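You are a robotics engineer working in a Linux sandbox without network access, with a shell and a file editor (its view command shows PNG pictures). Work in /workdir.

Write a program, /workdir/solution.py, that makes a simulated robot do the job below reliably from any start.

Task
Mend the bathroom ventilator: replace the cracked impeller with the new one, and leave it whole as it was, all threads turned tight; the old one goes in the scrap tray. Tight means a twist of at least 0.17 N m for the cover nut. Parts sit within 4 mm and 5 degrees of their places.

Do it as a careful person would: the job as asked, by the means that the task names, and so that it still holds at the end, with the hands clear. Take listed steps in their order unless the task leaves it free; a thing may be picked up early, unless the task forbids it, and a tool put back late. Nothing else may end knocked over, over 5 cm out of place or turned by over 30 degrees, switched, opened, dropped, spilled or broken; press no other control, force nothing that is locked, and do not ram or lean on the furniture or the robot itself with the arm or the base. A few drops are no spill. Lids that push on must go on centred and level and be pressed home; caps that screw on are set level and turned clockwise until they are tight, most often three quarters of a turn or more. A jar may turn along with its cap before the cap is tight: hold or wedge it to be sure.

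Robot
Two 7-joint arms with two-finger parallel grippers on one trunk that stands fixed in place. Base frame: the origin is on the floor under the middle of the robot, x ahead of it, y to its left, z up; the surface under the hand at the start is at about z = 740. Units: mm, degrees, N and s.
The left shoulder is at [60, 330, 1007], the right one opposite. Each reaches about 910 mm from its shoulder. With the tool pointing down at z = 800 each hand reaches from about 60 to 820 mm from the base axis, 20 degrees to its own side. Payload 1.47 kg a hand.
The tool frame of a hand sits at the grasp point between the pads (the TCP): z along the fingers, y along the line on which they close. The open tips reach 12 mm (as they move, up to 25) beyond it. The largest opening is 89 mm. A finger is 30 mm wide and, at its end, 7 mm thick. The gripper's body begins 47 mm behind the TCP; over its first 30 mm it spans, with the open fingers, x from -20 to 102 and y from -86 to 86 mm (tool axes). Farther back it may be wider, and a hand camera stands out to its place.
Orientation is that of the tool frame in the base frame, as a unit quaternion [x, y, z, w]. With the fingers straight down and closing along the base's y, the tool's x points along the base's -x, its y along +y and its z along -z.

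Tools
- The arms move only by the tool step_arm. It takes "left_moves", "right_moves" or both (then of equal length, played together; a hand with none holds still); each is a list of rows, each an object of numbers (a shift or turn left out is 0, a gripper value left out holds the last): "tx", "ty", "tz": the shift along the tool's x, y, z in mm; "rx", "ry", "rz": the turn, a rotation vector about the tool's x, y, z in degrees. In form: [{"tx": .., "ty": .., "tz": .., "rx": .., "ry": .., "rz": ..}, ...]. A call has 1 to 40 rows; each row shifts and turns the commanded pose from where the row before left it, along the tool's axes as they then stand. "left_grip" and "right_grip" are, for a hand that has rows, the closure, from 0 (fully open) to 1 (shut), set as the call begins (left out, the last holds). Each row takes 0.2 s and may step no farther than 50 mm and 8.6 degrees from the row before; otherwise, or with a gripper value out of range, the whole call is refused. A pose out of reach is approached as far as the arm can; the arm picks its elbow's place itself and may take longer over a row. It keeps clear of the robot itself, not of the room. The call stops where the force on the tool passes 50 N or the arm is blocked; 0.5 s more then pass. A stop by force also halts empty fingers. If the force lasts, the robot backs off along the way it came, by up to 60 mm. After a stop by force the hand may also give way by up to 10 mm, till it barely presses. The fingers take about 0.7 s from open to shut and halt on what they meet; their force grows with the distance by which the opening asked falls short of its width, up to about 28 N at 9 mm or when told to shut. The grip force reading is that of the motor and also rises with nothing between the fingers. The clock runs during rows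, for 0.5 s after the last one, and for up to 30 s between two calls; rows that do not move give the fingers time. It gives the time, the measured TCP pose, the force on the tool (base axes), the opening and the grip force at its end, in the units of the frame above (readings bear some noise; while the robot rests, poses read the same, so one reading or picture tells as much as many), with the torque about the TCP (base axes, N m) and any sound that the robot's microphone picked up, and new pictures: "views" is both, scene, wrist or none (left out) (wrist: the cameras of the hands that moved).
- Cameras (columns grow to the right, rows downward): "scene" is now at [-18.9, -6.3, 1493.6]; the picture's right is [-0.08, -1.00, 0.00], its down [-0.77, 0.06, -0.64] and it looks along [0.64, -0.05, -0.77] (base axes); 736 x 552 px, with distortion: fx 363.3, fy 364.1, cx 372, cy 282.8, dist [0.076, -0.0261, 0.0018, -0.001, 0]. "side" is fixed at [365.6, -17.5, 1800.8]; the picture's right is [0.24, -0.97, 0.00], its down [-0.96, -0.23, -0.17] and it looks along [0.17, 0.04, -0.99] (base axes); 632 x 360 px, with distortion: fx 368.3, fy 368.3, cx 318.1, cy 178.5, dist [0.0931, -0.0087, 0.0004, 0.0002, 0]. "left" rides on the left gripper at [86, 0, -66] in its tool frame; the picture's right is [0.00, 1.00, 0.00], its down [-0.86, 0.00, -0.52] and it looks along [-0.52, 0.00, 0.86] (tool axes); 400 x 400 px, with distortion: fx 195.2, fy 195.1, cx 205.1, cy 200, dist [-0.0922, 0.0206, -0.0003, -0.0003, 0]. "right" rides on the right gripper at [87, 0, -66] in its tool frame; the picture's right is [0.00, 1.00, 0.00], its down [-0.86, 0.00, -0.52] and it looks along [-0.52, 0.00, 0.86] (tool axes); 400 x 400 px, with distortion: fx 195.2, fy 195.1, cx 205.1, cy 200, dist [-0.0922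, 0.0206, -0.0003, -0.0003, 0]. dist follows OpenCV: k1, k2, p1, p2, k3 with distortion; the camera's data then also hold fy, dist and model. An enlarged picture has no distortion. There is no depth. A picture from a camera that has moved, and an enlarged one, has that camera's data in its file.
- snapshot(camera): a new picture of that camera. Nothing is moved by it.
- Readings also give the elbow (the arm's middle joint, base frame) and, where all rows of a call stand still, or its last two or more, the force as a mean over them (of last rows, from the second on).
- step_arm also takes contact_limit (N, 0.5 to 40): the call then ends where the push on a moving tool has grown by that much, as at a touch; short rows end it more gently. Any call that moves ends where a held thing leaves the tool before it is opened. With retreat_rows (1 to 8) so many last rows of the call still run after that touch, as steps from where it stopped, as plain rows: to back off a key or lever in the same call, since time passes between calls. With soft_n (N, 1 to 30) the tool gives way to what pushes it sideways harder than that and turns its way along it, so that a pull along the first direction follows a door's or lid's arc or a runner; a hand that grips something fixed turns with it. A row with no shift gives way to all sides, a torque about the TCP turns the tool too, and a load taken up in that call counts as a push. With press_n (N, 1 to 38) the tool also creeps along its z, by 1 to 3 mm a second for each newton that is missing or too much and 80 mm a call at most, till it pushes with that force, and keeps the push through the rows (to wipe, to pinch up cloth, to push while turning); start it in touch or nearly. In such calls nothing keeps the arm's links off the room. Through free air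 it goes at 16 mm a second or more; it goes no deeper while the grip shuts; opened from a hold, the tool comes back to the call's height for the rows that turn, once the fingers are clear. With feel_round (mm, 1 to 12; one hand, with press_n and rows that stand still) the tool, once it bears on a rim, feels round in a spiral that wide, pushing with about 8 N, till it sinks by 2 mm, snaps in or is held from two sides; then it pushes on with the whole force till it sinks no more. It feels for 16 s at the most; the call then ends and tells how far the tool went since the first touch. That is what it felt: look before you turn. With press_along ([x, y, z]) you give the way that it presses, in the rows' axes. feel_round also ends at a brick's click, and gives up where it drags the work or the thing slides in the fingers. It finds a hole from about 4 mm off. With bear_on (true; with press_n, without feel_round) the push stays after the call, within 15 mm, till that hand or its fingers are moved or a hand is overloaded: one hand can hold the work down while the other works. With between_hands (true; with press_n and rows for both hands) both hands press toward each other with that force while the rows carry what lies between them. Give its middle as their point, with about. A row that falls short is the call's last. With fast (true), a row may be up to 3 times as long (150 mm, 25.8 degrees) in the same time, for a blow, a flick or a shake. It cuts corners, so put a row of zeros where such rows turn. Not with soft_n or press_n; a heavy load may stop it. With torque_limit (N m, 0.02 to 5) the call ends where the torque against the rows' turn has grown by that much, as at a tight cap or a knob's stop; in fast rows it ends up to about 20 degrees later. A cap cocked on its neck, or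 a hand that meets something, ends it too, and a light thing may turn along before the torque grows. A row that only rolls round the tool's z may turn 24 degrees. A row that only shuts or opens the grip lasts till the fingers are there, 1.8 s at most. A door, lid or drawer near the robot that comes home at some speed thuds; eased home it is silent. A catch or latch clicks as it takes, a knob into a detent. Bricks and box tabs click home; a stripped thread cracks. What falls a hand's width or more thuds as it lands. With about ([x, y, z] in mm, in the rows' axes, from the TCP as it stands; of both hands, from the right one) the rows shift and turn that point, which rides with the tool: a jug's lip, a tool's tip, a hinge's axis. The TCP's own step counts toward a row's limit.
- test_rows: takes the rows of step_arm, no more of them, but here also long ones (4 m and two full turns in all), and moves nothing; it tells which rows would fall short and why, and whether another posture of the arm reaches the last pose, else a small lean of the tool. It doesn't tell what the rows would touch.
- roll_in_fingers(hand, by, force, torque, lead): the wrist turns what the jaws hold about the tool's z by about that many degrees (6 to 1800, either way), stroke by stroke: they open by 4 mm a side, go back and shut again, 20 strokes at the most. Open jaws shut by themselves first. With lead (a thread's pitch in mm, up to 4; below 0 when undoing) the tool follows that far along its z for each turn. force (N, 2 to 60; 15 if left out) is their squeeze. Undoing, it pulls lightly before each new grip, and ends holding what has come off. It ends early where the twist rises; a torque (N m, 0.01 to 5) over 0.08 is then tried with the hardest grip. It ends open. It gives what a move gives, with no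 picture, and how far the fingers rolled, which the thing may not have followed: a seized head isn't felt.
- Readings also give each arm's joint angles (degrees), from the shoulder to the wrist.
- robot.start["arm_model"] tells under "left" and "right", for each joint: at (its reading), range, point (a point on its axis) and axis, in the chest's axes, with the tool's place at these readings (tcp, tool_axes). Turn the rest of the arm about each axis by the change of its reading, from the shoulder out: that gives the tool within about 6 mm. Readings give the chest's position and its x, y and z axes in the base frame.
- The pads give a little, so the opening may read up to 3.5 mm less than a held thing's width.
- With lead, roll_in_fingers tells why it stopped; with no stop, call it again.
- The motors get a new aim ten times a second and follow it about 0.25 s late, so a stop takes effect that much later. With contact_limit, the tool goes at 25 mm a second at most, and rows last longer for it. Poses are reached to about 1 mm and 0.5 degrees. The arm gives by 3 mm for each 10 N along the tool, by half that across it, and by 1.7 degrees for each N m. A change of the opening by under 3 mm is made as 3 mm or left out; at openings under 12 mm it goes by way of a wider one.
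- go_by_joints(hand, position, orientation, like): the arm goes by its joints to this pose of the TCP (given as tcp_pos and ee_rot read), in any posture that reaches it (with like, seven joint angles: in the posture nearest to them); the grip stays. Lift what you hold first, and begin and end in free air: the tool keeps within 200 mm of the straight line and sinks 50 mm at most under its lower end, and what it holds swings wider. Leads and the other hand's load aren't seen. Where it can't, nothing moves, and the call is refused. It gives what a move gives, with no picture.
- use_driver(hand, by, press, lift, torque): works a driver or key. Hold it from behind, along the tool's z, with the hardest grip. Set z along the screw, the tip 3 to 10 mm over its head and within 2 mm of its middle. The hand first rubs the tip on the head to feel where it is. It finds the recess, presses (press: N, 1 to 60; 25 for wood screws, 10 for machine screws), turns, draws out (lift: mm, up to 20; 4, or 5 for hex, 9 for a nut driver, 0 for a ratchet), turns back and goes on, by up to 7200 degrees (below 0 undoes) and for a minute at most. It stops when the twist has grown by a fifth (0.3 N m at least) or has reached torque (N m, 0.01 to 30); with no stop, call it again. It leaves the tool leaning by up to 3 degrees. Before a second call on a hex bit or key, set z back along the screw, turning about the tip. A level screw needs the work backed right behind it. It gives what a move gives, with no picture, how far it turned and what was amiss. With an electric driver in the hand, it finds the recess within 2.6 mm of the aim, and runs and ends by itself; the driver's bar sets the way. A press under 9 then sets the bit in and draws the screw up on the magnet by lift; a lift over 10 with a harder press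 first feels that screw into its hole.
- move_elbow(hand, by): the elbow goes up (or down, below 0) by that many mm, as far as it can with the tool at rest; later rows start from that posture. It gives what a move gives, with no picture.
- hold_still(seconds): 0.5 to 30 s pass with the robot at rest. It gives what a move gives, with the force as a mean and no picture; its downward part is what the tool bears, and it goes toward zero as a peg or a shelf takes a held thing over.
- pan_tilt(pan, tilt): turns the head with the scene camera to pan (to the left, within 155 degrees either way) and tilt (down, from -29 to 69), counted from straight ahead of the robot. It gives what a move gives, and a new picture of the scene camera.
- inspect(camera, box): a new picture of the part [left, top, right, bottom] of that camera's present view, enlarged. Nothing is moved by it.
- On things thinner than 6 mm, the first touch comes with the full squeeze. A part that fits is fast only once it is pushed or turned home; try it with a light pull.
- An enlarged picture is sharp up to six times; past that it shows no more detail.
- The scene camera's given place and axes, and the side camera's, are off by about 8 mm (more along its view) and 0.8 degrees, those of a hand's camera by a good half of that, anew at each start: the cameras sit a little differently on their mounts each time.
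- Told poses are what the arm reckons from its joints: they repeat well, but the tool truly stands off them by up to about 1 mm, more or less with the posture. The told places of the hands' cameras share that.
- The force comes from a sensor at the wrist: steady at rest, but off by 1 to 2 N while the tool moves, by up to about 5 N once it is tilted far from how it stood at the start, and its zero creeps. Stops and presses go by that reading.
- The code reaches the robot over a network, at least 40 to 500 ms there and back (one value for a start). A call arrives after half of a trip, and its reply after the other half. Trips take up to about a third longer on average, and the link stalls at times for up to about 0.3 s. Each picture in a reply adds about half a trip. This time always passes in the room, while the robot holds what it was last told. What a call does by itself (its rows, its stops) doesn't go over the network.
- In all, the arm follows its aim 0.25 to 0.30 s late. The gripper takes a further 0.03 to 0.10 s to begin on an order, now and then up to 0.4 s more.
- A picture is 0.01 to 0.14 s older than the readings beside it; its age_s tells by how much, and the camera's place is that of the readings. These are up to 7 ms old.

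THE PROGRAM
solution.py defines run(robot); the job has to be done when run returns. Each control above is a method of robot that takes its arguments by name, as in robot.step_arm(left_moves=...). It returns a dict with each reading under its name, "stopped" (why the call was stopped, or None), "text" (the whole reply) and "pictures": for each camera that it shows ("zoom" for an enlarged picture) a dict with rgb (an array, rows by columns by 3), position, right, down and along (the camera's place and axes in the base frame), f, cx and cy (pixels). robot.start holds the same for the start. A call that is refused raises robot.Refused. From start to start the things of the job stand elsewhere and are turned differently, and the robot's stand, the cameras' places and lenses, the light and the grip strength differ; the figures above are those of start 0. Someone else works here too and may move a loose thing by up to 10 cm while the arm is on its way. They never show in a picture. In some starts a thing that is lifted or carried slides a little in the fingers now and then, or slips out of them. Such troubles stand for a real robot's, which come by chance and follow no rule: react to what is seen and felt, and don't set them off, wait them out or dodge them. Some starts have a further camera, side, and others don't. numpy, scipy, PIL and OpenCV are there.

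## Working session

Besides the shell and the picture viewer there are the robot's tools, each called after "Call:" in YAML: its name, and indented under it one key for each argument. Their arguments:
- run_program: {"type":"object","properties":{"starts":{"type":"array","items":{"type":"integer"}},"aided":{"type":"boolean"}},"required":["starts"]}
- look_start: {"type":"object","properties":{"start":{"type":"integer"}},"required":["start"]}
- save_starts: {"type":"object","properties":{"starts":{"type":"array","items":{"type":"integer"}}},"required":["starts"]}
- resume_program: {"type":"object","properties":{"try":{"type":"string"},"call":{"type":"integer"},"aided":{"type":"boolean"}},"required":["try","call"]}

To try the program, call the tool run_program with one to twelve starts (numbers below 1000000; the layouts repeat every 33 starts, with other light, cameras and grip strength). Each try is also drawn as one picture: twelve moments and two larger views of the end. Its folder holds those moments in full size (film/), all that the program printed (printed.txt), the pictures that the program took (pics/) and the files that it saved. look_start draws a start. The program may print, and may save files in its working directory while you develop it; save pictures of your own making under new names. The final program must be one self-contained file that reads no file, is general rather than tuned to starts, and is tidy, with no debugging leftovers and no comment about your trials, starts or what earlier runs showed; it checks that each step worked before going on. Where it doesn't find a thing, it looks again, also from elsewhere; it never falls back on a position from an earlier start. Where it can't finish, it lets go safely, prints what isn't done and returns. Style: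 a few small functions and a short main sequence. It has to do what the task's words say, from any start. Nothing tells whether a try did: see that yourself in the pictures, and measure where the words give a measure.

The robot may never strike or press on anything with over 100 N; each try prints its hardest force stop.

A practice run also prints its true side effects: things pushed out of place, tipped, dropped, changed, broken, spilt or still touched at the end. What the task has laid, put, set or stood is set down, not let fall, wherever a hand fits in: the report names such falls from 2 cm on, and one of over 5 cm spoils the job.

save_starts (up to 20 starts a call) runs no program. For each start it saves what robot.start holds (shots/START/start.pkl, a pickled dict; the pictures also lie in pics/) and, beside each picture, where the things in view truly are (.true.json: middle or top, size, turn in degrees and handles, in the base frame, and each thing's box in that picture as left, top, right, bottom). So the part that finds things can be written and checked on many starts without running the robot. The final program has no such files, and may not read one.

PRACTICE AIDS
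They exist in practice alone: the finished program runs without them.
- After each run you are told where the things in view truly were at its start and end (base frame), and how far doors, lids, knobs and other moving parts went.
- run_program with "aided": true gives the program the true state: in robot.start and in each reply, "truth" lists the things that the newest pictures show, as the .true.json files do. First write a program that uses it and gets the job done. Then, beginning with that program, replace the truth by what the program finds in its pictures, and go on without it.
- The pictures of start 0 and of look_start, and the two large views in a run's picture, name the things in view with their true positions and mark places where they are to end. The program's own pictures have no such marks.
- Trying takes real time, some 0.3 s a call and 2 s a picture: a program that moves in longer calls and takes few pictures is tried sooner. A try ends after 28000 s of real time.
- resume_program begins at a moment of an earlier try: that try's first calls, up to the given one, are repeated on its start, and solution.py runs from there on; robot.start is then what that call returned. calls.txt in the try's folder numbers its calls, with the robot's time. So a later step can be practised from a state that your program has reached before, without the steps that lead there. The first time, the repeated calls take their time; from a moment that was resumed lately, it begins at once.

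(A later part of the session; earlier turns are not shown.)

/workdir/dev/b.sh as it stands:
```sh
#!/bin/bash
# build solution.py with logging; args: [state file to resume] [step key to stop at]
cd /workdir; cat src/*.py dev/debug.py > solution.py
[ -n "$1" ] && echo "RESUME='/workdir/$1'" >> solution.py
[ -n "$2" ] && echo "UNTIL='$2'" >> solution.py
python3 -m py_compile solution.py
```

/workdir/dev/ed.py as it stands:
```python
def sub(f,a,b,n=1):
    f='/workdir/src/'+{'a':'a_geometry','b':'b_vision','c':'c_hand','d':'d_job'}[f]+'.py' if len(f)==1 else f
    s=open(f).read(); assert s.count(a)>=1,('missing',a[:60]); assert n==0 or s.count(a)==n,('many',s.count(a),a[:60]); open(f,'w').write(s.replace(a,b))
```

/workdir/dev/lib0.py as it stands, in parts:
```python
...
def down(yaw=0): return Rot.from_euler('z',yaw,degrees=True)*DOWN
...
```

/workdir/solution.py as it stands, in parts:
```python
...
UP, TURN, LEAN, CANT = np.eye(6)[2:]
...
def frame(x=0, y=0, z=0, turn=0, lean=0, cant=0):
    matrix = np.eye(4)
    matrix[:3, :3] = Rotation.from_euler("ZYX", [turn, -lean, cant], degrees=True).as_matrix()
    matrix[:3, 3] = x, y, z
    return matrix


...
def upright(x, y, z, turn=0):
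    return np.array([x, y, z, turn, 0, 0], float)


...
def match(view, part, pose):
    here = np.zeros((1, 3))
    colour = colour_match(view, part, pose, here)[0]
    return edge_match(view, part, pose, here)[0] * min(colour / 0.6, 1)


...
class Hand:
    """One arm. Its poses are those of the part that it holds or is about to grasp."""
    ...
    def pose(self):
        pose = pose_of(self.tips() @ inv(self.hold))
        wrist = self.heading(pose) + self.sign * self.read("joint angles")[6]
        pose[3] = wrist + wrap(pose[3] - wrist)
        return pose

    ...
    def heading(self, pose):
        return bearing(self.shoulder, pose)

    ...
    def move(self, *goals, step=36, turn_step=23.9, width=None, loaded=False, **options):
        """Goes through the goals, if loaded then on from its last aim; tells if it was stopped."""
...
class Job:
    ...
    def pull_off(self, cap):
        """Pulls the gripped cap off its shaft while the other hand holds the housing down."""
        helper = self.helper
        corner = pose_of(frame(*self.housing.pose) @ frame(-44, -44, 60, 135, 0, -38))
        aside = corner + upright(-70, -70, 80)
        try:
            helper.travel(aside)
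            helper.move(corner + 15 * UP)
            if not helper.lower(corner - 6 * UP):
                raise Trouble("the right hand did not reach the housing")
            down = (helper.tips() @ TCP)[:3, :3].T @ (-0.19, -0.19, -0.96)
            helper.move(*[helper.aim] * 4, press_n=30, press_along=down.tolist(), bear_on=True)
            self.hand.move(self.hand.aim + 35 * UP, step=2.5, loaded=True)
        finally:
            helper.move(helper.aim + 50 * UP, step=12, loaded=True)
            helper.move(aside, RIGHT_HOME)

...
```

Call:
resume_program:
  try: "032_start56"
  call: 184

```text
start 56: the program ran to its end; ended at 422 s after 1 calls; force stops 1, the hardest at 50 N; side effects: xf case is still touched; xf spinner is still touched; picture: runs/035_start56/film.png
truly, at the start (base frame, mm): new impeller middle [458.0, -16.0, 762.0], turned -118.0 degrees; inlet ring middle [645.0, 90.0, 814.0], turned -90.0 degrees; dust filter middle [645.0, 90.0, 829.0], turned -90.0 degrees; louvred cover middle [645.0, 90.0, 836.0], turned -90.0 degrees; cover nut middle [586.0, 149.0, 855.0], turned -90.0 degrees; cover nut middle [704.0, 31.0, 855.0], turned -90.0 degrees; scrap top [555.0, -250.0, 753.0], turned -90.0 degrees; scrap tray middle [555.0, -250.0, 762.0], turned -90.0 degrees; letter flap of flat 7 middle [512.0, -496.0, 1040.0], turned to -0.0 degrees (shut 0.0, open 80.0); letter box door of flat 7 middle [512.0, -496.0, 1007.0], turned to 0.0 degrees (shut 0.0, open 88.0); letter box door of flat 5 middle [512.0, -496.0, 1132.0], turned to 0.0 degrees (shut 0.0, open 88.0); ventilator housing middle [645.0, 84.0, 807.0], turned -90.0 degrees; letter box lock of flat 7 middle [412.0, -510.0, 990.0], turned to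 0.0 degrees (shut 0.0, open 90.0); letter box lock of flat 5 middle [412.0, -510.0, 1115.0], turned to 0.0 degrees (shut 0.0, open 90.0); letter flap of flat 5 middle [512.0, -496.0, 1165.0], turned to -0.0 degrees (shut 0.0, open 80.0); work board middle [615.0, 90.0, 744.0], turned -90.0 degrees
truly, at the end (base frame, mm): new impeller middle [458.0, -16.0, 762.0], turned -118.0 degrees; inlet ring middle [357.0, 297.0, 749.0], turned -90.0 degrees; dust filter middle [567.0, 285.0, 759.0], turned -90.0 degrees; louvred cover middle [346.0, 124.0, 767.0], turned -90.0 degrees; spinner cap middle [625.0, 100.0, 809.0], turned -89.0 degrees; cover nut middle [727.0, 283.0, 757.0], turned -8.0 degrees; cover nut middle [659.0, 284.0, 757.0], turned -11.0 degrees; cracked impeller middle [625.0, 101.0, 784.0], turned -89.0 degrees; scrap top [555.0, -250.0, 753.0], turned -90.0 degrees; ventilator housing middle [625.0, 94.0, 807.0], turned -89.0 degrees; work board middle [615.0, 90.0, 744.0], turned -90.0 degrees; leaflet middle [890.0, 72.0, 873.0], turned -90.0 degrees; scrap tray middle [555.0, -250.0, 762.0], turned -90.0 degrees
truly, parts that move: letter flap of flat 7 turns from 0 (shut) to 80 (open) degrees: -0 at the start, -0 to -0 on the way, -0 at the end; letter box door of flat 7 turns from 0 (shut) to 88 (open) degrees: 0 at the start, 0 to 0 on the way, 0 at the end; letter box door of flat 5 turns from 0 (shut) to 88 (open) degrees: 0 at the start, 0 to 0 on the way, 0 at the end; letter box lock of flat 7 turns from 0 (shut) to 90 (open) degrees: 0 at the start, 0 to 0 on the way, 0 at the end; letter box lock of flat 5 turns from 0 (shut) to 90 (open) degrees: 0 at the start, 0 to 0 on the way, 0 at the end; letter flap of flat 5 turns from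 0 (shut) to 80 (open) degrees: -0 at the start, -0 to -0 on the way, -0 at the end
[623.7  99.1 803.1] [-0.2, -0.1, -0.6] [0.3, -1.8, 2.3] [571.2, 43.6, 830.6] stopped in row 15 (right hand): the force on the t True
```

Call:
resume_program:
  try: "032_start202"
  call: 180

```text
start 202: the program ran to its end; ended at 378 s after 1 calls; force stops 1, the hardest at 50 N; side effects: xf case is still touched; xf spinner is still touched; picture: runs/036_start202/film.png
truly, at the start (base frame, mm): new impeller middle [466.0, -64.0, 762.0], turned 70.0 degrees; inlet ring middle [645.0, 90.0, 814.0], turned -90.0 degrees; dust filter middle [645.0, 90.0, 829.0], turned -90.0 degrees; louvred cover middle [645.0, 90.0, 836.0], turned -90.0 degrees; cover nut middle [586.0, 149.0, 855.0], turned -90.0 degrees; cover nut middle [704.0, 31.0, 855.0], turned -90.0 degrees; scrap top [555.0, -250.0, 753.0], turned -90.0 degrees; letter box lock of flat 5 middle [412.0, -510.0, 1115.0], turned to 0.0 degrees (shut 0.0, open 90.0); letter box door of flat 6 middle [242.0, -496.0, 1132.0], turned to 0.0 degrees (shut 0.0, open 88.0); letter flap of flat 6 middle [242.0, -496.0, 1165.0], turned to -0.0 degrees (shut 0.0, open 80.0); letter box door of flat 5 middle [512.0, -496.0, 1132.0], turned to 0.0 degrees (shut 0.0, open 88.0); letter flap of flat 5 middle [512.0, -496.0, 1165.0], turned to -0.0 degrees (shut 0.0, open 80.0); letter flap of flat 8 middle [242.0, -496.0, 1040.0], turned to -0.0 degrees (shut 0.0, open 80.0); letter flap of flat 7 middle [512.0, -496.0, 1040.0], turned to -0.0 degrees (shut 0.0, open 80.0); letter box lock of flat 7 middle [412.0, -510.0, 990.0], turned to 0.0 degrees (shut 0.0, open 90.0); letter box door of flat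 8 middle [242.0, -496.0, 1007.0], turned to 0.0 degrees (shut 0.0, open 88.0)
truly, at the end (base frame, mm): new impeller middle [466.0, -64.0, 762.0], turned 70.0 degrees; inlet ring middle [354.0, 271.0, 749.0], turned -89.0 degrees; dust filter middle [563.0, 284.0, 759.0], turned -90.0 degrees; louvred cover middle [346.0, 96.0, 767.0], turned -90.0 degrees; spinner cap middle [626.0, 99.0, 807.0], turned -90.0 degrees; cover nut middle [727.0, 284.0, 757.0], turned -8.0 degrees; cover nut middle [653.0, 283.0, 757.0], turned 56.0 degrees; cracked impeller middle [626.0, 100.0, 784.0], turned -90.0 degrees; scrap top [555.0, -250.0, 753.0], turned -90.0 degrees; ventilator housing middle [626.0, 93.0, 807.0], turned -90.0 degrees; work board middle [615.0, 90.0, 744.0], turned -90.0 degrees; leaflet middle [885.0, 90.0, 873.0], turned -90.0 degrees; scrap tray middle [555.0, -250.0, 762.0], turned -90.0 degrees
truly, parts that move: letter box lock of flat 5 turns from 0 (shut) to 90 (open) degrees: 0 at the start, 0 to 0 on the way, 0 at the end; letter box door of flat 6 turns from 0 (shut) to 88 (open) degrees: 0 at the start, 0 to 0 on the way, 0 at the end; letter flap of flat 6 turns from 0 (shut) to 80 (open) degrees: -0 at the start, -0 to -0 on the way, -0 at the end; letter box door of flat 5 turns from 0 (shut) to 88 (open) degrees: 0 at the start, 0 to 0 on the way, 0 at the end; letter flap of flat 5 turns from 0 (shut) to 80 (open) degrees: -0 at the start, -0 to -0 on the way, -0 at the end; letter flap of flat 8 turns from 0 (shut) to 80 (open) degrees: -0 at the start, -0 to -0 on the way, -0 at the end; letter flap of flat 7 turns from 0 (shut) to 80 (open) degrees: -0 at the start, -0 to -0 on the way, -0 at the end; letter box lock of flat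 7 turns from 0 (shut) to 90 (open) degrees: 0 at the start, 0 to 0 on the way, 0 at the end
[625.5  97.7 801.1] [-0.5, 0.3, 0.0] [0.4, -0.5, 1.0] [571.1, 42.9, 830.3] stopped in row 12 (right hand): the force on the t True
```

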